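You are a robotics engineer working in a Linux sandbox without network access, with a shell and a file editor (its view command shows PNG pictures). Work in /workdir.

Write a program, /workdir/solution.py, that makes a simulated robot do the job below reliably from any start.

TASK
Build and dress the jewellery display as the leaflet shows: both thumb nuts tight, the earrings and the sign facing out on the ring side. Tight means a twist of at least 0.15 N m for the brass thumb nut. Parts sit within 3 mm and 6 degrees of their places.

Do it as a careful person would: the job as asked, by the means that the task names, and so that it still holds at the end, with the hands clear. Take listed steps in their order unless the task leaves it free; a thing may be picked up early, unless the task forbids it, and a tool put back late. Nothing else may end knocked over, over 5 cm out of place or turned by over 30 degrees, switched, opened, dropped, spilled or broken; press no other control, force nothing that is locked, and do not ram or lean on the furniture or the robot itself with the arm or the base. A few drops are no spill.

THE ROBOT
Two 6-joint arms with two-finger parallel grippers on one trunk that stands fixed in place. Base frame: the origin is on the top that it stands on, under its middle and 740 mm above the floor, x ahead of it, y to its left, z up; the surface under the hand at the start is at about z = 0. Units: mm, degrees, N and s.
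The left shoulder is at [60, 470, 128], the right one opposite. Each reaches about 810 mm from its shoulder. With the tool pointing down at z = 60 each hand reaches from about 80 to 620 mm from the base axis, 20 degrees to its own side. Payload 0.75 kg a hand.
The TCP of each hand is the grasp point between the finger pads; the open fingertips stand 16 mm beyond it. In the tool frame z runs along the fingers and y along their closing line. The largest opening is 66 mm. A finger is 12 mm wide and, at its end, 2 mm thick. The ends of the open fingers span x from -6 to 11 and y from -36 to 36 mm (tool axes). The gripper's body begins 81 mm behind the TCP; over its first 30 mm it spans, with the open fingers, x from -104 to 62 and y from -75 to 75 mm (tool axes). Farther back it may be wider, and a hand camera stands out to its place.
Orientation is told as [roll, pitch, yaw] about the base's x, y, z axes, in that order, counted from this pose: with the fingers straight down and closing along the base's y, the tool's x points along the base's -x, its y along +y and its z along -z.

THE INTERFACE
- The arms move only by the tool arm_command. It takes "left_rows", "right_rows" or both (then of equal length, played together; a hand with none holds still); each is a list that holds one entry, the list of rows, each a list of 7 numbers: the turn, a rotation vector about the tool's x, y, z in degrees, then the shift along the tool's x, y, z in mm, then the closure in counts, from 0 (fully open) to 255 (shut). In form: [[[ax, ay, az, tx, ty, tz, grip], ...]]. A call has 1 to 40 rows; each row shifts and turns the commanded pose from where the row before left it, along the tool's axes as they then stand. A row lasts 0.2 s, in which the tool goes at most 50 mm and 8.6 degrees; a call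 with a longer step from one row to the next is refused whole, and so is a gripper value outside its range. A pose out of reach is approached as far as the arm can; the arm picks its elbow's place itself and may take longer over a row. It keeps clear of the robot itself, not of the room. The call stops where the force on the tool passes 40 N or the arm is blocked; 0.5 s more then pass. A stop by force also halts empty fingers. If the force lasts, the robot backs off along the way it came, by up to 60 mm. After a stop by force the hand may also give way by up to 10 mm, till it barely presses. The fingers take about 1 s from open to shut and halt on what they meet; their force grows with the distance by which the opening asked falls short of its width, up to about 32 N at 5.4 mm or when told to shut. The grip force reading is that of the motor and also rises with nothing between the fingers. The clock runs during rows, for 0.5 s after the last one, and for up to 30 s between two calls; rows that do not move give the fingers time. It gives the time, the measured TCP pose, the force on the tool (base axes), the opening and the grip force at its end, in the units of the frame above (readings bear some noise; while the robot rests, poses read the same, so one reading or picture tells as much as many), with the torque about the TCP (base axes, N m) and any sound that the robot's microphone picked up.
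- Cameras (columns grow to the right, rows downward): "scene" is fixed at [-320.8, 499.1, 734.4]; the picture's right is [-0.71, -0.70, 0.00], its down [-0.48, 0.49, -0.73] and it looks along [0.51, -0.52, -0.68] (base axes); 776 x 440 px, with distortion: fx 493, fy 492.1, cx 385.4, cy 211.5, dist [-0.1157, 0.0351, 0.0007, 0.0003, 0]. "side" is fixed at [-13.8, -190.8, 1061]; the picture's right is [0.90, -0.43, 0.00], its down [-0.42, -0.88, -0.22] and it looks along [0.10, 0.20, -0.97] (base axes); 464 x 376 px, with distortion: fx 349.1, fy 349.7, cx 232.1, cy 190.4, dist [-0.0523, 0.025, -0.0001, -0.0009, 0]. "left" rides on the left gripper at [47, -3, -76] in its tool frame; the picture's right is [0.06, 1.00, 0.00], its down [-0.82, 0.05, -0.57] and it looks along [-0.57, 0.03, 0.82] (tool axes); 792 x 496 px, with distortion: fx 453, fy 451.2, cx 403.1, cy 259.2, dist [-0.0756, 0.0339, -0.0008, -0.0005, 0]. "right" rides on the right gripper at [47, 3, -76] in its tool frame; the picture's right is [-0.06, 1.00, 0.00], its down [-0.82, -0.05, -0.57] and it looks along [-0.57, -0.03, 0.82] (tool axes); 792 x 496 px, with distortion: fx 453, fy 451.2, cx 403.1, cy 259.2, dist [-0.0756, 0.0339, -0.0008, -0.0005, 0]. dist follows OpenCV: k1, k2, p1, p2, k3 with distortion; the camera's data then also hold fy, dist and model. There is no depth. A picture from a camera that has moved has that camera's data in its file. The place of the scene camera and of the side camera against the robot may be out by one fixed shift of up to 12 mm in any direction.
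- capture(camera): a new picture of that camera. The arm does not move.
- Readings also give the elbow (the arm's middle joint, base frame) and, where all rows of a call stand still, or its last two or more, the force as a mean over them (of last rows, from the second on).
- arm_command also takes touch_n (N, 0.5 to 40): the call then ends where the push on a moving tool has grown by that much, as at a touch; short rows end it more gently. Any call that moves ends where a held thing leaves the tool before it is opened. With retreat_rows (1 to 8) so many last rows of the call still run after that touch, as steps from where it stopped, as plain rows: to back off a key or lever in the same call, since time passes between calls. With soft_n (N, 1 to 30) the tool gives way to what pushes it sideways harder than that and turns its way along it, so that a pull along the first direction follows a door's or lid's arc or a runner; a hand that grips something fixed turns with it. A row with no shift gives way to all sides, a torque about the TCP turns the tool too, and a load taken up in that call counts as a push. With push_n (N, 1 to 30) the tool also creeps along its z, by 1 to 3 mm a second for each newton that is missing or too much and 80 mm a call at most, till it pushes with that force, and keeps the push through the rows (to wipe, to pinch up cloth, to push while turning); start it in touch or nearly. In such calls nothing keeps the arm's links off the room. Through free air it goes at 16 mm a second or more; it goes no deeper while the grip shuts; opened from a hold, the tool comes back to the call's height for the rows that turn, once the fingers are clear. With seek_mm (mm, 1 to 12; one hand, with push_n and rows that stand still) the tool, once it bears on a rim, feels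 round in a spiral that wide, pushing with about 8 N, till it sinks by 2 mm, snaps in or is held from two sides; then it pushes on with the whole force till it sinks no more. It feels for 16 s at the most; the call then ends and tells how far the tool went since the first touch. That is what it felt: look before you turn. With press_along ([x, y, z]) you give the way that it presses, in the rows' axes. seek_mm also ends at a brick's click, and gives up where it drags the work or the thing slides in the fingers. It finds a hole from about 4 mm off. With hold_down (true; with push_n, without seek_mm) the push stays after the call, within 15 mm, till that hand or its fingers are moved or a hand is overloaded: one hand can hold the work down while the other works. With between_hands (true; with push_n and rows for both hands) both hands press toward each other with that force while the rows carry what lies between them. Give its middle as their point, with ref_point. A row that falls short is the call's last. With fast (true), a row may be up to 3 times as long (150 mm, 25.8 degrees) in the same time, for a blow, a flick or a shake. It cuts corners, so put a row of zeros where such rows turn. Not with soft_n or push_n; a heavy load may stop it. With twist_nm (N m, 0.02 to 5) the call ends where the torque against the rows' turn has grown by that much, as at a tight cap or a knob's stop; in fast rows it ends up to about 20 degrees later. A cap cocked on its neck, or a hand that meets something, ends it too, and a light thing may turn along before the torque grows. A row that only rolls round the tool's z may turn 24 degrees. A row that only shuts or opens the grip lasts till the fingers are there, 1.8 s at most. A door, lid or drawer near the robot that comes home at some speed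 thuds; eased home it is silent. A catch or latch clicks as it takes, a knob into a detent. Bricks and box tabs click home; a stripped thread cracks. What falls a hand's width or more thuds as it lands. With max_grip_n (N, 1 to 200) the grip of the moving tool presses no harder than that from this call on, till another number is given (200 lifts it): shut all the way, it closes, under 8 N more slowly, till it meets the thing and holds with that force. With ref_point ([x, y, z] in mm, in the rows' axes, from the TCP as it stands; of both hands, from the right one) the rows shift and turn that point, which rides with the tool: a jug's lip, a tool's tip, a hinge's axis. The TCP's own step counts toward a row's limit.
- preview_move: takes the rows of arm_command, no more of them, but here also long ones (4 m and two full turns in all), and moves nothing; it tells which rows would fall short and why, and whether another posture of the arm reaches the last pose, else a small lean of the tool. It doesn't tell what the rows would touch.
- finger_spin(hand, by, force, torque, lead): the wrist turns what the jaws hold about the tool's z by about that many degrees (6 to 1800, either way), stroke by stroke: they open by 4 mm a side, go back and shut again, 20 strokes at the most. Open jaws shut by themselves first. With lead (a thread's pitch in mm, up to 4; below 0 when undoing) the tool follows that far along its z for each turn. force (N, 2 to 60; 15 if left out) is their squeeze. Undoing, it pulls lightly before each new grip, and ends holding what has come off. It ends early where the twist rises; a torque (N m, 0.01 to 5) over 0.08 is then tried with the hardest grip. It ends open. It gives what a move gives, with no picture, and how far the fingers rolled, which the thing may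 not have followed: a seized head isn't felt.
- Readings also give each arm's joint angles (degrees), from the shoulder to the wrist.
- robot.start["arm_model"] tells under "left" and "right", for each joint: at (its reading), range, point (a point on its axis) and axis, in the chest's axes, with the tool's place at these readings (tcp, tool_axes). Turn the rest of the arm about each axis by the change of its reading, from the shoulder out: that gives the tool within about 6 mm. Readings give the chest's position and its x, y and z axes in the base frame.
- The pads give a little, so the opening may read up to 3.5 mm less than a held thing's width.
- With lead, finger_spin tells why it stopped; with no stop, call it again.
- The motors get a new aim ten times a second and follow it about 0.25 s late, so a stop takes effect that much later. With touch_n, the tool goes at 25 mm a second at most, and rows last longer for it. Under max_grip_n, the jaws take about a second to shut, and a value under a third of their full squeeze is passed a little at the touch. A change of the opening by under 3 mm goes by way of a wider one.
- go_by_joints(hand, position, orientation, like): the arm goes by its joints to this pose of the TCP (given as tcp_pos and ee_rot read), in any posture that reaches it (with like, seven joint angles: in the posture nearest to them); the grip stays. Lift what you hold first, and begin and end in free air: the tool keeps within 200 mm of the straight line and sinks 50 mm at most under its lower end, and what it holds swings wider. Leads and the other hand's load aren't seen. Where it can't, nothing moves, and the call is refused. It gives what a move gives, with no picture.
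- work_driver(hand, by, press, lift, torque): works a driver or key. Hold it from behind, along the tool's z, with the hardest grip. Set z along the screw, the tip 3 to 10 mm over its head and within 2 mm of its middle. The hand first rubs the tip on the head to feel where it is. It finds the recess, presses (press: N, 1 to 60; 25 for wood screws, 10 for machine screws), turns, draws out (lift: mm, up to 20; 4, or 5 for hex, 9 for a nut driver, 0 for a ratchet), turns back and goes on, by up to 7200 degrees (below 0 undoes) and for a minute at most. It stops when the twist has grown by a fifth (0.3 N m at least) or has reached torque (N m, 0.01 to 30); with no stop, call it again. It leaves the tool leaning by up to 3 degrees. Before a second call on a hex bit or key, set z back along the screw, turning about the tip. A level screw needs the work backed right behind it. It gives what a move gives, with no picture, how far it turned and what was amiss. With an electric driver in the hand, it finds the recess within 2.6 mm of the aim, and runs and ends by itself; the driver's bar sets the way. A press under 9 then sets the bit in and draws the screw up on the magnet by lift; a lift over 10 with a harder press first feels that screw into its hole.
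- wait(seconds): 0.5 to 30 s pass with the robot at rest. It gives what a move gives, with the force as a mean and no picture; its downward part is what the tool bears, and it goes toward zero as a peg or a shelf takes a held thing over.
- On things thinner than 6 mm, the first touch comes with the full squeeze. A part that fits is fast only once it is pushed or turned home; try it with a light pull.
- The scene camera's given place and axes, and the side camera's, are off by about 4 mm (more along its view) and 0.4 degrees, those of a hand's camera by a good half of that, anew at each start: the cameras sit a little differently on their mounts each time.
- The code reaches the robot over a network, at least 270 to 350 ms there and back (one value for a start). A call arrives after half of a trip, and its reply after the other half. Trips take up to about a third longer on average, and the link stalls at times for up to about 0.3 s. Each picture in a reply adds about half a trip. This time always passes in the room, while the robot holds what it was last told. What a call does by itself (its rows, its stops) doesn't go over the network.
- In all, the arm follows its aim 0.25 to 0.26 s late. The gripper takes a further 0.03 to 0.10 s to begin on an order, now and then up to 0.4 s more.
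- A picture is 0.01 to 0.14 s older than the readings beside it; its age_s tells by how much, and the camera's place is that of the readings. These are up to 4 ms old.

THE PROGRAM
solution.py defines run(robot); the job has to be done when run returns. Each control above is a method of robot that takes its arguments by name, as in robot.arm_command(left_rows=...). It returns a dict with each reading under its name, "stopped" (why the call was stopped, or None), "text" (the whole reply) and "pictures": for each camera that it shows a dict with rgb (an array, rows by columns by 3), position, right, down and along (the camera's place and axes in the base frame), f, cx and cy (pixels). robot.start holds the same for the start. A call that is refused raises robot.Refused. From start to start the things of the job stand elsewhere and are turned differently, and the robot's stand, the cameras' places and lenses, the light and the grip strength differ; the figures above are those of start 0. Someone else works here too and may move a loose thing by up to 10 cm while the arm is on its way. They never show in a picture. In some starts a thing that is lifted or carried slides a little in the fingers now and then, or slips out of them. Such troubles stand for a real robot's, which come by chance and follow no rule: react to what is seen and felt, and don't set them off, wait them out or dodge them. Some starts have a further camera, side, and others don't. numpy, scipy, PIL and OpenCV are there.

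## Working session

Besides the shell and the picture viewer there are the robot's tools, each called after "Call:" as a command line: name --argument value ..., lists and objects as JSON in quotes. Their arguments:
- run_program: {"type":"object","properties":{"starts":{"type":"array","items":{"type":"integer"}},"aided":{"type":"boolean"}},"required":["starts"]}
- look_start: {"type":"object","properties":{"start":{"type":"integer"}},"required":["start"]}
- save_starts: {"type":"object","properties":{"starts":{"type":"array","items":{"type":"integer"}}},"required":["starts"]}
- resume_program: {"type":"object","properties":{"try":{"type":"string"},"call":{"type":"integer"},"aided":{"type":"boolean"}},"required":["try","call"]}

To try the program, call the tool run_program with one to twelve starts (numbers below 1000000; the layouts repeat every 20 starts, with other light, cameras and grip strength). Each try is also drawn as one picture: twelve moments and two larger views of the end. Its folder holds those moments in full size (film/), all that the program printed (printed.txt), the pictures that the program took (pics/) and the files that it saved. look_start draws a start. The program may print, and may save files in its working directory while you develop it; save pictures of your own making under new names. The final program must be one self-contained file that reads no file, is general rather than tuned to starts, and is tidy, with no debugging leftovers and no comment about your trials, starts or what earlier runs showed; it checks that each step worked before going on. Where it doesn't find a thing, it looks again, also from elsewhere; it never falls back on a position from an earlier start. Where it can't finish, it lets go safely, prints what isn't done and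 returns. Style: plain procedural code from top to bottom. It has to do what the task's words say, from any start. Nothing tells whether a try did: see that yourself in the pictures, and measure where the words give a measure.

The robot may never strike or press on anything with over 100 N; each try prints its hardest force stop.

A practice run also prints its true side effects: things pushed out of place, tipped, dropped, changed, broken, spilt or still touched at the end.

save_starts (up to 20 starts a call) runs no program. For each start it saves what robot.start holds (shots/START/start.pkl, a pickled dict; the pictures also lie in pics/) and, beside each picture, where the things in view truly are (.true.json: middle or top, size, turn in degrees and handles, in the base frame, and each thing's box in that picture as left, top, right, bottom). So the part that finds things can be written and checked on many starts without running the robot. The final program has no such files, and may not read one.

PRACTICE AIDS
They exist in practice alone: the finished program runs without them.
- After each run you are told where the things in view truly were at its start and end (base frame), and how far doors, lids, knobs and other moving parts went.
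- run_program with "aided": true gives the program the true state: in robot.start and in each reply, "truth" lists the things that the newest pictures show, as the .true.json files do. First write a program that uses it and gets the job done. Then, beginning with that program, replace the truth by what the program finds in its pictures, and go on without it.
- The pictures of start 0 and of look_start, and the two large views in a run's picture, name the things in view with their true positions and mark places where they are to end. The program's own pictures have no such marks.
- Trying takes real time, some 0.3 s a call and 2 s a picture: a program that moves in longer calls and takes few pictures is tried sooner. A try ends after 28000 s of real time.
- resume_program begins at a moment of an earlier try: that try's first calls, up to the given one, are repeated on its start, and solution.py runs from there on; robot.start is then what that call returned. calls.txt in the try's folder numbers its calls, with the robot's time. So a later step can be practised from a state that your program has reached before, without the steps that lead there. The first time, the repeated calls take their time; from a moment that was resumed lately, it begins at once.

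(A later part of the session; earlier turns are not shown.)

Call:
run_program --starts '[2011,2031,2000,2001,2002,2003,2004,2005,2006,2007,2008,2009]'

```text
start 2011: the program ran to its end; ended at 1826 s after 872 calls; force stops 0; side effects: none; picture: runs/037_start2011/film.png
truly, at the start (base frame, mm): display base middle [406.0, -1.0, 13.0], turned 107.0 degrees; square post middle [427.0, 181.0, 60.0], turned -73.0 degrees; square post middle [429.0, -197.0, 60.0], turned -129.0 degrees; slotted shelf middle [222.0, -44.0, 8.0], turned 103.0 degrees; ring cone middle [332.0, 376.0, 27.0], turned 29.0 degrees; jade ring middle [307.0, 455.0, 5.0], turned -138.0 degrees; ring cone middle [209.0, 124.0, 27.0], turned -140.0 degrees; amber ring middle [262.0, 132.0, 5.0], turned 12.0 degrees; ring cone middle [141.0, 107.0, 27.0], turned -73.0 degrees; amethyst ring middle [480.0, 201.0, 5.0], turned -146.0 degrees; turquoise earring card middle [194.0, -346.0, 41.0], turned -86.0 degrees; carnelian earring card middle [258.0, -256.0, 41.0], turned -86.0 degrees; lapis earring card middle [188.0, -261.0, 41.0], turned -86.0 degrees; small sign middle [263.0, -341.0, 31.0], turned -86.0 degrees; brass thumb nut middle [376.0, 297.0, 8.0], turned 101.0 degrees; brass thumb nut middle [360.0, -269.0, 8.0], turned -60.0 degrees
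truly, at the end (base frame, mm): display base middle [403.0, 2.0, 13.0], turned 106.0 degrees; square post middle [338.0, 100.0, 70.0], turned -76.0 degrees; square post middle [399.0, -116.0, 70.0], turned -165.0 degrees; slotted shelf middle [368.0, -8.0, 113.0], turned -74.0 degrees; ring cone middle [448.0, -32.0, 46.0], turned -106.0 degrees; jade ring middle [464.0, -84.0, 36.0], turned -136.0 degrees; ring cone middle [433.0, 21.0, 46.0], turned -77.0 degrees; amber ring middle [449.0, -33.0, 36.0], turned -93.0 degrees; ring cone middle [463.0, -84.0, 46.0], turned -75.0 degrees; amethyst ring middle [433.0, 20.0, 36.0], turned -87.0 degrees; turquoise earring card middle [386.0, -60.0, 144.0], turned 106.0 degrees; carnelian earring card middle [372.0, -7.0, 144.0], turned 106.0 degrees; lapis earring card middle [356.0, 47.0, 144.0], turned 106.0 degrees; small sign middle [413.0, 90.0, 39.0], turned 106.0 degrees; brass thumb nut middle [338.0, 100.0, 129.0], turned -81.0 degrees; brass thumb nut middle [399.0, -116.0, 129.0], turned -178.0 degrees
The display is built and dressed.

start 2031: the program ran to its end; ended at 1731 s after 836 calls; force stops 0; side effects: none; picture: runs/037_start2031/film.png
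truly, at the start (base frame, mm): display base middle [406.0, -1.0, 13.0], turned 107.0 degrees; square post middle [427.0, 181.0, 60.0], turned -73.0 degrees; square post middle [429.0, -197.0, 60.0], turned -129.0 degrees; slotted shelf middle [222.0, -44.0, 8.0], turned 103.0 degrees; ring cone middle [332.0, 376.0, 27.0], turned 29.0 degrees; jade ring middle [307.0, 455.0, 5.0], turned -138.0 degrees; ring cone middle [209.0, 124.0, 27.0], turned -140.0 degrees; amber ring middle [262.0, 132.0, 5.0], turned 12.0 degrees; ring cone middle [141.0, 107.0, 27.0], turned -73.0 degrees; amethyst ring middle [480.0, 201.0, 5.0], turned -146.0 degrees; turquoise earring card middle [194.0, -346.0, 41.0], turned -86.0 degrees; carnelian earring card middle [258.0, -256.0, 41.0], turned -86.0 degrees; lapis earring card middle [188.0, -261.0, 41.0], turned -86.0 degrees; small sign middle [263.0, -341.0, 31.0], turned -86.0 degrees; brass thumb nut middle [376.0, 297.0, 8.0], turned 101.0 degrees; brass thumb nut middle [360.0, -269.0, 8.0], turned -60.0 degrees
truly, at the end (base frame, mm): display base middle [400.0, 4.0, 13.0], turned 104.0 degrees; square post middle [337.0, 103.0, 70.0], turned -78.0 degrees; square post middle [392.0, -114.0, 70.0], turned -168.0 degrees; slotted shelf middle [364.0, -5.0, 113.0], turned -76.0 degrees; ring cone middle [444.0, -31.0, 46.0], turned -111.0 degrees; jade ring middle [458.0, -85.0, 36.0], turned -137.0 degrees; ring cone middle [431.0, 21.0, 46.0], turned 110.0 degrees; amber ring middle [444.0, -30.0, 36.0], turned 67.0 degrees; ring cone middle [458.0, -85.0, 46.0], turned -75.0 degrees; amethyst ring middle [431.0, 20.0, 36.0], turned -89.0 degrees; turquoise earring card middle [381.0, -58.0, 144.0], turned 104.0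 degrees; carnelian earring card middle [368.0, -4.0, 144.0], turned 104.0 degrees; lapis earring card middle [354.0, 50.0, 144.0], turned 104.0 degrees; small sign middle [413.0, 91.0, 39.0], turned 104.0 degrees; brass thumb nut middle [337.0, 103.0, 129.0], turned 155.0 degrees; brass thumb nut middle [392.0, -114.0, 129.0], turned 178.0 degrees
The display is built and dressed.

start 2000: the program ran to its end; ended at 1723 s after 831 calls; force stops 0; side effects: none; picture: runs/037_start2000/film.png
truly, at the start (base frame, mm): display base middle [301.0, 7.0, 13.0], turned -87.0 degrees; square post middle [340.0, 192.0, 60.0], turned -112.0 degrees; square post middle [401.0, -83.0, 60.0], turned -86.0 degrees; slotted shelf middle [195.0, 10.0, 8.0], turned -90.0 degrees; ring cone middle [67.0, 201.0, 27.0], turned 112.0 degrees; jade ring middle [331.0, 302.0, 5.0], turned 113.0 degrees; ring cone middle [452.0, 305.0, 27.0], turned -19.0 degrees; amber ring middle [110.0, 149.0, 5.0], turned -56.0 degrees; ring cone middle [277.0, 214.0, 27.0], turned -17.0 degrees; amethyst ring middle [126.0, 332.0, 5.0], turned 100.0 degrees; turquoise earring card middle [172.0, -377.0, 41.0], turned -89.0 degrees; carnelian earring card middle [241.0, -291.0, 41.0], turned -89.0 degrees; lapis earring card middle [171.0, -292.0, 41.0], turned -89.0 degrees; small sign middle [241.0, -376.0, 31.0], turned -89.0 degrees; brass thumb nut middle [95.0, -6.0, 8.0], turned 79.0 degrees; brass thumb nut middle [17.0, -293.0, 8.0], turned -147.0 degrees
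truly, at the end (base frame, mm): display base middle [300.0, 6.0, 13.0], turned -88.0 degrees; square post middle [332.0, 119.0, 70.0], turned -90.0 degrees; square post middle [340.0, -105.0, 70.0], turned 0.0 degrees; slotted shelf middle [336.0, 7.0, 113.0], turned -88.0 degrees; ring cone middle [265.0, 49.0, 46.0], turned 115.0 degrees; jade ring middle [263.0, 105.0, 36.0], turned 73.0 degrees; ring cone middle [263.0, 104.0, 46.0], turned -57.0 degrees; amber ring middle [266.0, 49.0, 36.0], turned -54.0 degrees; ring cone middle [267.0, -6.0, 46.0], turned 46.0 degrees; amethyst ring middle [268.0, -6.0, 36.0], turned 28.0 degrees; turquoise earring card middle [330.0, 63.0, 144.0], turned -88.0 degrees; carnelian earring card middle [333.0, 8.0, 144.0], turned -88.0 degrees; lapis earring card middle [335.0, -48.0, 144.0], turned -88.0 degrees; small sign middle [270.0, -77.0, 39.0], turned -88.0 degrees; brass thumb nut middle [332.0, 119.0, 129.0], turned 174.0 degrees; brass thumb nut middle [340.0, -105.0, 129.0], turned 3.0 degrees
The display is built and dressed.

start 2001: the program ran to its end; ended at 1906 s after 928 calls; force stops 0; side effects: none; picture: runs/037_start2001/film.png
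truly, at the start (base frame, mm): display base middle [407.0, 16.0, 13.0], turned -89.0 degrees; square post middle [433.0, 180.0, 60.0], turned -89.0 degrees; square post middle [419.0, -199.0, 60.0], turned -58.0 degrees; slotted shelf middle [127.0, -95.0, 8.0], turned 73.0 degrees; ring cone middle [246.0, 87.0, 27.0], turned 142.0 degrees; jade ring middle [516.0, 60.0, 5.0], turned 12.0 degrees; ring cone middle [189.0, 143.0, 27.0], turned -51.0 degrees; amber ring middle [230.0, 341.0, 5.0], turned -128.0 degrees; ring cone middle [324.0, 260.0, 27.0], turned 157.0 degrees; amethyst ring middle [461.0, 396.0, 5.0], turned -109.0 degrees; turquoise earring card middle [388.0, -405.0, 41.0], turned -64.0 degrees; carnelian earring card middle [413.0, -298.0, 41.0], turned -64.0 degrees; lapis earring card middle [350.0, -329.0, 41.0], turned -64.0 degrees; small sign middle [450.0, -374.0, 31.0], turned -64.0 degrees; brass thumb nut middle [286.0, 151.0, 8.0], turned 141.0 degrees; brass thumb nut middle [524.0, -246.0, 8.0], turned -99.0 degrees
truly, at the end (base frame, mm): display base middle [403.0, 12.0, 13.0], turned -92.0 degrees; square post middle [442.0, 123.0, 70.0], turned -93.0 degrees; square post middle [436.0, -101.0, 70.0], turned -94.0 degrees; slotted shelf middle [439.0, 11.0, 113.0], turned 89.0 degrees; ring cone middle [372.0, 112.0, 46.0], turned -27.0 degrees; jade ring middle [372.0, 111.0, 36.0], turned 118.0 degrees; ring cone middle [371.0, 57.0, 46.0], turned 43.0 degrees; amber ring middle [372.0, 56.0, 36.0], turned -53.0 degrees; ring cone middle [369.0, 2.0, 46.0], turned -8.0 degrees; amethyst ring middle [369.0, 1.0, 36.0], turned 56.0 degrees; turquoise earring card middle [437.0, 67.0, 144.0], turned -91.0 degrees; carnelian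 earring card middle [436.0, 11.0, 144.0], turned -91.0 degrees; lapis earring card middle [435.0, -45.0, 144.0], turned -91.0 degrees; small sign middle [367.0, -69.0, 39.0], turned -91.0 degrees; brass thumb nut middle [442.0, 123.0, 129.0], turned -10.0 degrees; brass thumb nut middle [436.0, -101.0, 129.0], turned -102.0 degrees
The display is built and dressed.

start 2002: the program ran to its end; ended at 1768 s after 841 calls; force stops 0; side effects: none; picture: runs/037_start2002/film.png
truly, at the start (base frame, mm): display base middle [288.0, 8.0, 13.0], turned -97.0 degrees; square post middle [304.0, 198.0, 60.0], turned -66.0 degrees; square post middle [381.0, -205.0, 60.0], turned -63.0 degrees; slotted shelf middle [118.0, -117.0, 8.0], turned -94.0 degrees; ring cone middle [120.0, 112.0, 27.0], turned 107.0 degrees; jade ring middle [246.0, 336.0, 5.0], turned -72.0 degrees; ring cone middle [88.0, 284.0, 27.0], turned -144.0 degrees; amber ring middle [181.0, 286.0, 5.0], turned -160.0 degrees; ring cone middle [407.0, 301.0, 27.0], turned -35.0 degrees; amethyst ring middle [405.0, -54.0, 5.0], turned -132.0 degrees; turquoise earring card middle [228.0, -273.0, 41.0], turned -107.0 degrees; carnelian earring card middle [320.0, -213.0, 41.0], turned -107.0 degrees; lapis earring card middle [253.0, -192.0, 41.0], turned -107.0 degrees; small sign middle [294.0, -294.0, 31.0], turned -107.0 degrees; brass thumb nut middle [253.0, 216.0, 8.0], turned -70.0 degrees; brass thumb nut middle [204.0, -387.0, 8.0], turned -93.0 degrees
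truly, at the end (base frame, mm): display base middle [286.0, 2.0, 13.0], turned -99.0 degrees; square post middle [339.0, 107.0, 70.0], turned -101.0 degrees; square post middle [303.0, -114.0, 70.0], turned 78.0 degrees; slotted shelf middle [322.0, -3.0, 113.0], turned -99.0 degrees; ring cone middle [269.0, 106.0, 46.0], turned 114.0 degrees; jade ring middle [269.0, 105.0, 36.0], turned -132.0 degrees; ring cone middle [251.0, -2.0, 46.0], turned 147.0 degrees; amber ring middle [261.0, 51.0, 36.0], turned 160.0 degrees; ring cone middle [260.0, 52.0, 46.0], turned -155.0 degrees; amethyst ring middle [252.0, -2.0, 36.0], turned 125.0 degrees; turquoise earring card middle [327.0, 53.0, 144.0], turned -99.0 degrees; carnelian earring card middle [318.0, -2.0, 144.0], turned -99.0 degrees; lapis earring card middle [309.0, -57.0, 144.0], turned -99.0 degrees; small sign middle [239.0, -72.0, 39.0], turned -99.0 degrees; brass thumb nut middle [339.0, 107.0, 129.0], turned 86.0 degrees; brass thumb nut middle [303.0, -114.0, 129.0], turned 142.0 degrees
The display is built and dressed.

start 2003: the program ran to its end; ended at 1651 s after 782 calls; force stops 0; side effects: none; picture: runs/037_start2003/film.png
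truly, at the start (base frame, mm): display base middle [344.0, -38.0, 13.0], turned -103.0 degrees; square post middle [439.0, 205.0, 60.0], turned -96.0 degrees; square post middle [417.0, -220.0, 60.0], turned -125.0 degrees; slotted shelf middle [155.0, -96.0, 8.0], turned -82.0 degrees; ring cone middle [407.0, 140.0, 27.0], turned 95.0 degrees; jade ring middle [300.0, 189.0, 5.0], turned -92.0 degrees; ring cone middle [487.0, 23.0, 27.0], turned -35.0 degrees; amber ring middle [273.0, 398.0, 5.0], turned 19.0 degrees; ring cone middle [290.0, 325.0, 27.0], turned -6.0 degrees; amethyst ring middle [493.0, 139.0, 5.0], turned 27.0 degrees; turquoise earring card middle [304.0, -372.0, 41.0], turned -90.0 degrees; carnelian earring card middle [374.0, -287.0, 41.0], turned -90.0 degrees; lapis earring card middle [304.0, -287.0, 41.0], turned -90.0 degrees; small sign middle [373.0, -372.0, 31.0], turned -90.0 degrees; brass thumb nut middle [321.0, 272.0, 8.0], turned 131.0 degrees; brass thumb nut middle [468.0, -294.0, 8.0], turned -27.0 degrees
truly, at the end (base frame, mm): display base middle [340.0, -44.0, 13.0], turned -105.0 degrees; square post middle [404.0, 55.0, 70.0], turned -107.0 degrees; square post middle [346.0, -162.0, 70.0], turned -108.0 degrees; slotted shelf middle [376.0, -53.0, 113.0], turned -105.0 degrees; ring cone middle [319.0, 8.0, 46.0], turned 62.0 degrees; jade ring middle [335.0, 60.0, 36.0], turned 30.0 degrees; ring cone middle [305.0, -45.0, 46.0], turned -99.0 degrees; amber ring middle [319.0, 7.0, 36.0], turned 104.0 degrees; ring cone middle [334.0, 61.0, 46.0], turned 103.0 degrees; amethyst ring middle [305.0, -46.0, 36.0], turned 7.0 degrees; turquoise earring card middle [387.0, 2.0, 144.0], turned -105.0 degrees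; carnelian earring card middle [372.0, -53.0, 144.0], turned -105.0 degrees; lapis earring card middle [358.0, -106.0, 144.0], turned -105.0 degrees; small sign middle [287.0, -114.0, 39.0], turned -105.0 degrees; brass thumb nut middle [404.0, 55.0, 129.0], turned -114.0 degrees; brass thumb nut middle [346.0, -162.0, 129.0], turned 90.0 degrees
The display is built and dressed.

start 2004: the program ran to its end; ended at 1593 s after 759 calls; force stops 0; side effects: none; picture: runs/037_start2004/film.png
truly, at the start (base frame, mm): display base middle [387.0, -59.0, 13.0], turned -90.0 degrees; square post middle [499.0, 187.0, 60.0], turned -94.0 degrees; square post middle [390.0, -288.0, 60.0], turned -104.0 degrees; slotted shelf middle [220.0, -98.0, 8.0], turned 90.0 degrees; ring cone middle [486.0, 64.0, 27.0], turned -112.0 degrees; jade ring middle [213.0, 86.0, 5.0], turned 18.0 degrees; ring cone middle [368.0, 374.0, 27.0], turned -165.0 degrees; amber ring middle [132.0, 268.0, 5.0], turned 20.0 degrees; ring cone middle [147.0, -6.0, 27.0], turned 30.0 degrees; amethyst ring middle [433.0, 191.0, 5.0], turned -79.0 degrees; turquoise earring card middle [241.0, -374.0, 41.0], turned -105.0 degrees; carnelian earring card middle [331.0, -309.0, 41.0], turned -105.0 degrees; lapis earring card middle [263.0, -291.0, 41.0], turned -105.0 degrees; small sign middle [308.0, -391.0, 31.0], turned -105.0 degrees; brass thumb nut middle [429.0, 137.0, 8.0], turned 9.0 degrees; brass thumb nut middle [286.0, -144.0, 8.0], turned 128.0 degrees
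truly, at the end (base frame, mm): display base middle [387.0, -59.0, 13.0], turned -90.0 degrees; square post middle [423.0, 53.0, 70.0], turned 178.0 degrees; square post middle [422.0, -172.0, 70.0], turned 177.0 degrees; slotted shelf middle [423.0, -59.0, 113.0], turned -90.0 degrees; ring cone middle [353.0, -70.0, 46.0], turned 161.0 degrees; jade ring middle [353.0, 40.0, 36.0], turned 170.0 degrees; ring cone middle [354.0, 40.0, 46.0], turned -79.0 degrees; amber ring middle [353.0, -15.0, 36.0], turned 122.0 degrees; ring cone middle [353.0, -14.0, 46.0], turned -1.0 degrees; amethyst ring middle [352.0, -71.0, 36.0], turned -111.0 degrees; turquoise earring card middle [420.0, -3.0, 144.0], turned -90.0 degrees; carnelian earring card middle [420.0, -59.0, 144.0], turned -90.0 degrees; lapis earring card middle [419.0, -114.0, 144.0], turned -90.0 degrees; small sign middle [352.0, -141.0, 39.0], turned -90.0 degrees; brass thumb nut middle [423.0, 53.0, 129.0], turned 25.0 degrees; brass thumb nut middle [422.0, -172.0, 129.0], turned -152.0 degrees
The display is built and dressed.

start 2005: the program ran to its end; ended at 1771 s after 833 calls; force stops 0; side effects: none; picture: runs/037_start2005/film.png
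truly, at the start (base frame, mm): display base middle [380.0, 30.0, 13.0], turned -97.0 degrees; square post middle [446.0, 247.0, 60.0], turned -120.0 degrees; square post middle [418.0, -159.0, 60.0], turned -94.0 degrees; slotted shelf middle [240.0, 20.0, 8.0], turned -86.0 degrees; ring cone middle [175.0, 229.0, 27.0], turned -163.0 degrees; jade ring middle [375.0, 229.0, 5.0], turned -46.0 degrees; ring cone middle [442.0, 325.0, 27.0], turned -27.0 degrees; amber ring middle [288.0, 323.0, 5.0], turned 14.0 degrees; ring cone middle [253.0, 192.0, 27.0], turned -8.0 degrees; amethyst ring middle [265.0, 243.0, 5.0], turned 121.0 degrees; turquoise earring card middle [299.0, -377.0, 41.0], turned -85.0 degrees; carnelian earring card middle [362.0, -287.0, 41.0], turned -85.0 degrees; lapis earring card middle [292.0, -293.0, 41.0], turned -85.0 degrees; small sign middle [368.0, -371.0, 31.0], turned -85.0 degrees; brass thumb nut middle [150.0, 25.0, 8.0], turned -126.0 degrees; brass thumb nut middle [549.0, -249.0, 8.0], turned -108.0 degrees
truly, at the end (base frame, mm): display base middle [378.0, 27.0, 13.0], turned -98.0 degrees; square post middle [430.0, 133.0, 70.0], turned -100.0 degrees; square post middle [398.0, -89.0, 70.0], turned -11.0 degrees; slotted shelf middle [414.0, 22.0, 113.0], turned -98.0 degrees; ring cone middle [351.0, 76.0, 46.0], turned 162.0 degrees; jade ring middle [360.0, 131.0, 36.0], turned 157.0 degrees; ring cone middle [343.0, 22.0, 46.0], turned -178.0 degrees; amber ring middle [351.0, 75.0, 36.0], turned -174.0 degrees; ring cone middle [359.0, 131.0, 46.0], turned -102.0 degrees; amethyst ring middle [344.0, 21.0, 36.0], turned -53.0 degrees; turquoise earring card middle [419.0, 79.0, 144.0], turned -98.0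 degrees; carnelian earring card middle [411.0, 23.0, 144.0], turned -98.0 degrees; lapis earring card middle [403.0, -33.0, 144.0], turned -98.0 degrees; small sign middle [333.0, -49.0, 39.0], turned -98.0 degrees; brass thumb nut middle [430.0, 133.0, 129.0], turned -101.0 degrees; brass thumb nut middle [398.0, -89.0, 129.0], turned -97.0 degrees
The display is built and dressed.

start 2006: the program ran to its end; ended at 1734 s after 814 calls; force stops 0; side effects: none; picture: runs/037_start2006/film.png
truly, at the start (base frame, mm): display base middle [415.0, 10.0, 13.0], turned -90.0 degrees; square post middle [423.0, 235.0, 60.0], turned -99.0 degrees; square post middle [458.0, -241.0, 60.0], turned -64.0 degrees; slotted shelf middle [268.0, -32.0, 8.0], turned 92.0 degrees; ring cone middle [129.0, 220.0, 27.0], turned 116.0 degrees; jade ring middle [291.0, 145.0, 5.0], turned 113.0 degrees; ring cone middle [494.0, 315.0, 27.0], turned -100.0 degrees; amber ring middle [475.0, 240.0, 5.0], turned 6.0 degrees; ring cone middle [341.0, 187.0, 27.0], turned 179.0 degrees; amethyst ring middle [308.0, 232.0, 5.0], turned 120.0 degrees; turquoise earring card middle [261.0, -302.0, 41.0], turned -92.0 degrees; carnelian earring card middle [335.0, -221.0, 41.0], turned -92.0 degrees; lapis earring card middle [265.0, -217.0, 41.0], turned -92.0 degrees; small sign middle [330.0, -305.0, 31.0], turned -92.0 degrees; brass thumb nut middle [317.0, 304.0, 8.0], turned -96.0 degrees; brass thumb nut middle [404.0, -306.0, 8.0], turned 101.0 degrees
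truly, at the end (base frame, mm): display base middle [411.0, 7.0, 13.0], turned -92.0 degrees; square post middle [452.0, 118.0, 70.0], turned -93.0 degrees; square post middle [442.0, -107.0, 70.0], turned -95.0 degrees; slotted shelf middle [447.0, 5.0, 113.0], turned 87.0 degrees; ring cone middle [377.0, -2.0, 46.0], turned -25.0 degrees; jade ring middle [381.0, 108.0, 36.0], turned 166.0 degrees; ring cone middle [379.0, 53.0, 46.0], turned 144.0 degrees; amber ring middle [380.0, 53.0, 36.0], turned 50.0 degrees; ring cone middle [381.0, 108.0, 46.0], turned 81.0 degrees; amethyst ring middle [378.0, -3.0, 36.0], turned -44.0 degrees; turquoise earring card middle [446.0, 62.0, 144.0], turned -93.0 degrees; carnelian earring card middle [444.0, 6.0, 144.0], turned -93.0 degrees; lapis earring card middle [441.0, -50.0, 144.0], turned -93.0 degrees; small sign middle [374.0, -74.0, 39.0], turned -92.0 degrees; brass thumb nut middle [452.0, 118.0, 129.0], turned 7.0 degrees; brass thumb nut middle [442.0, -107.0, 129.0], turned -50.0 degrees
The display is built and dressed.

start 2007: the program ran to its end; ended at 1910 s after 888 calls; force stops 0; side effects: none; picture: runs/037_start2007/film.png
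truly, at the start (base frame, mm): display base middle [392.0, 23.0, 13.0], turned -95.0 degrees; square post middle [392.0, 261.0, 60.0], turned -84.0 degrees; square post middle [449.0, -217.0, 60.0], turned -70.0 degrees; slotted shelf middle [186.0, 69.0, 8.0], turned -104.0 degrees; ring cone middle [279.0, 452.0, 27.0], turned -156.0 degrees; jade ring middle [333.0, 232.0, 5.0], turned 0.0 degrees; ring cone middle [288.0, 190.0, 27.0], turned -92.0 degrees; amber ring middle [61.0, 185.0, 5.0], turned 53.0 degrees; ring cone middle [227.0, 274.0, 27.0], turned -96.0 degrees; amethyst ring middle [136.0, 259.0, 5.0], turned 42.0 degrees; turquoise earring card middle [257.0, -333.0, 41.0], turned -88.0 degrees; carnelian earring card middle [323.0, -246.0, 41.0], turned -88.0 degrees; lapis earring card middle [253.0, -249.0, 41.0], turned -88.0 degrees; small sign middle [326.0, -331.0, 31.0], turned -88.0 degrees; brass thumb nut middle [400.0, 198.0, 8.0], turned -121.0 degrees; brass thumb nut middle [387.0, -268.0, 8.0], turned 74.0 degrees
truly, at the end (base frame, mm): display base middle [387.0, 19.0, 13.0], turned -97.0 degrees; square post middle [437.0, 126.0, 70.0], turned -9.0 degrees; square post middle [408.0, -96.0, 70.0], turned -10.0 degrees; slotted shelf middle [423.0, 15.0, 113.0], turned 83.0 degrees; ring cone middle [352.0, 13.0, 46.0], turned -122.0 degrees; jade ring middle [367.0, 123.0, 36.0], turned 158.0 degrees; ring cone middle [366.0, 123.0, 46.0], turned 105.0 degrees; amber ring middle [360.0, 67.0, 36.0], turned 138.0 degrees; ring cone middle [359.0, 68.0, 46.0], turned -144.0 degrees; amethyst ring middle [353.0, 14.0, 36.0], turned -162.0 degrees; turquoise earring card middle [427.0, 72.0, 144.0], turned -97.0 degrees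; carnelian earring card middle [420.0, 16.0, 144.0], turned -97.0 degrees; lapis earring card middle [412.0, -40.0, 144.0], turned -97.0 degrees; small sign middle [343.0, -57.0, 39.0], turned -97.0 degrees; brass thumb nut middle [437.0, 126.0, 129.0], turned 35.0 degrees; brass thumb nut middle [408.0, -96.0, 129.0], turned -57.0 degrees
Trying again: the amber isn't where it was expected
The display is built and dressed.

start 2008: the program ran to its end; ended at 1803 s after 849 calls; force stops 0; side effects: none; picture: runs/037_start2008/film.png
truly, at the start (base frame, mm): display base middle [354.0, -11.0, 13.0], turned -86.0 degrees; square post middle [448.0, 220.0, 60.0], turned -100.0 degrees; square post middle [436.0, -194.0, 60.0], turned -59.0 degrees; slotted shelf middle [239.0, -24.0, 8.0], turned 90.0 degrees; ring cone middle [151.0, 192.0, 27.0], turned 39.0 degrees; jade ring middle [178.0, -10.0, 5.0], turned 9.0 degrees; ring cone middle [313.0, 238.0, 27.0], turned -35.0 degrees; amber ring middle [513.0, 310.0, 5.0], turned -65.0 degrees; ring cone middle [427.0, 168.0, 27.0], turned 28.0 degrees; amethyst ring middle [221.0, 279.0, 5.0], turned 168.0 degrees; turquoise earring card middle [271.0, -329.0, 41.0], turned -61.0 degrees; carnelian earring card middle [291.0, -221.0, 41.0], turned -61.0 degrees; lapis earring card middle [230.0, -255.0, 41.0], turned -61.0 degrees; small sign middle [332.0, -295.0, 31.0], turned -61.0 degrees; brass thumb nut middle [134.0, 57.0, 8.0], turned 88.0 degrees; brass thumb nut middle [459.0, 51.0, 8.0], turned -139.0 degrees
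truly, at the end (base frame, mm): display base middle [351.0, -14.0, 13.0], turned -88.0 degrees; square post middle [383.0, 99.0, 70.0], turned -180.0 degrees; square post middle [391.0, -125.0, 70.0], turned -90.0 degrees; slotted shelf middle [387.0, -12.0, 113.0], turned 92.0 degrees; ring cone middle [316.0, 29.0, 46.0], turned -92.0 degrees; jade ring middle [315.0, 84.0, 36.0], turned -98.0 degrees; ring cone middle [314.0, 84.0, 46.0], turned -175.0 degrees; amber ring middle [316.0, 28.0, 36.0], turned 106.0 degrees; ring cone middle [317.0, -26.0, 46.0], turned -143.0 degrees; amethyst ring middle [317.0, -25.0, 36.0], turned -102.0 degrees; turquoise earring card middle [382.0, 44.0, 144.0], turned -88.0 degrees; carnelian earring card middle [384.0, -12.0, 144.0], turned -88.0 degrees; lapis earring card middle [386.0, -69.0, 144.0], turned -88.0 degrees; small sign middle [320.0, -97.0, 39.0], turned -88.0 degrees; brass thumb nut middle [383.0, 99.0, 129.0], turned 0.0 degrees; brass thumb nut middle [391.0, -125.0, 129.0], turned -46.0 degrees
Trying again: no hand can bring the nut to its place
The display is built and dressed.

start 2009: the program ran to its end; ended at 1963 s after 939 calls; force stops 0; side effects: none; picture: runs/037_start2009/film.png
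truly, at the start (base frame, mm): display base middle [415.0, -33.0, 13.0], turned -91.0 degrees; square post middle [479.0, 171.0, 60.0], turned -63.0 degrees; square post middle [363.0, -260.0, 60.0], turned -71.0 degrees; slotted shelf middle [164.0, -235.0, 8.0], turned -175.0 degrees; ring cone middle [251.0, -44.0, 27.0], turned 61.0 degrees; jade ring middle [256.0, -141.0, 5.0], turned 136.0 degrees; ring cone middle [111.0, 244.0, 27.0], turned -157.0 degrees; amber ring middle [323.0, 193.0, 5.0], turned 68.0 degrees; ring cone middle [314.0, 256.0, 27.0], turned 52.0 degrees; amethyst ring middle [357.0, 376.0, 5.0], turned -143.0 degrees; turquoise earring card middle [343.0, -434.0, 41.0], turned -88.0 degrees; carnelian earring card middle [411.0, -347.0, 41.0], turned -88.0 degrees; lapis earring card middle [341.0, -349.0, 41.0], turned -88.0 degrees; small sign middle [413.0, -431.0, 31.0], turned -88.0 degrees; brass thumb nut middle [294.0, 78.0, 8.0], turned -105.0 degrees; brass thumb nut middle [510.0, 54.0, 8.0], turned -79.0 degrees
truly, at the end (base frame, mm): display base middle [413.0, -34.0, 13.0], turned -92.0 degrees; square post middle [452.0, 77.0, 70.0], turned -3.0 degrees; square post middle [445.0, -146.0, 70.0], turned 177.0 degrees; slotted shelf middle [449.0, -34.0, 113.0], turned 88.0 degrees; ring cone middle [381.0, 12.0, 46.0], turned 29.0 degrees; jade ring middle [383.0, 69.0, 36.0], turned 41.0 degrees; ring cone middle [379.0, -43.0, 46.0], turned 7.0 degrees; amber ring middle [381.0, 13.0, 36.0], turned 140.0 degrees; ring cone middle [382.0, 68.0, 46.0], turned -95.0 degrees; amethyst ring middle [380.0, -43.0, 36.0], turned 14.0 degrees; turquoise earring card middle [448.0, 22.0, 144.0], turned -92.0 degrees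; carnelian earring card middle [446.0, -34.0, 144.0], turned -92.0 degrees; lapis earring card middle [444.0, -90.0, 144.0], turned -92.0 degrees; small sign middle [376.0, -114.0, 39.0], turned -92.0 degrees; brass thumb nut middle [445.0, -146.0, 129.0], turned -101.0 degrees; brass thumb nut middle [452.0, 77.0, 129.0], turned -133.0 degrees
Trying again: the shelf isn't where it was expected
The display is built and dressed.
```

```bash
cd /workdir && ls && wc -l solution.py && cmp solution.py runs/037_start2000/solution.py && echo same; pgrep -af t48.py; wc -l dev/mc1.txt; grep -c '!!!' dev/mc1.txt; ls runs | tail -15; ls runs/037_start2008
```

```text
__pycache__
all.txt
build.sh
crop.py
dev
final.sh
lay.py
mont.py
pics
resume.sh
runs
shots
solution.py
src
src_025
start0
v
1794 solution.py
same
131 dev/mc1.txt
4
034_start1011
035_start1011
036_start1011
037_start2000
037_start2001
037_start2002
037_start2003
037_start2004
037_start2005
037_start2006
037_start2007
037_start2008
037_start2009
037_start2011
037_start2031
calls.txt
film
film.png
pics
printed.txt
solution.py
```

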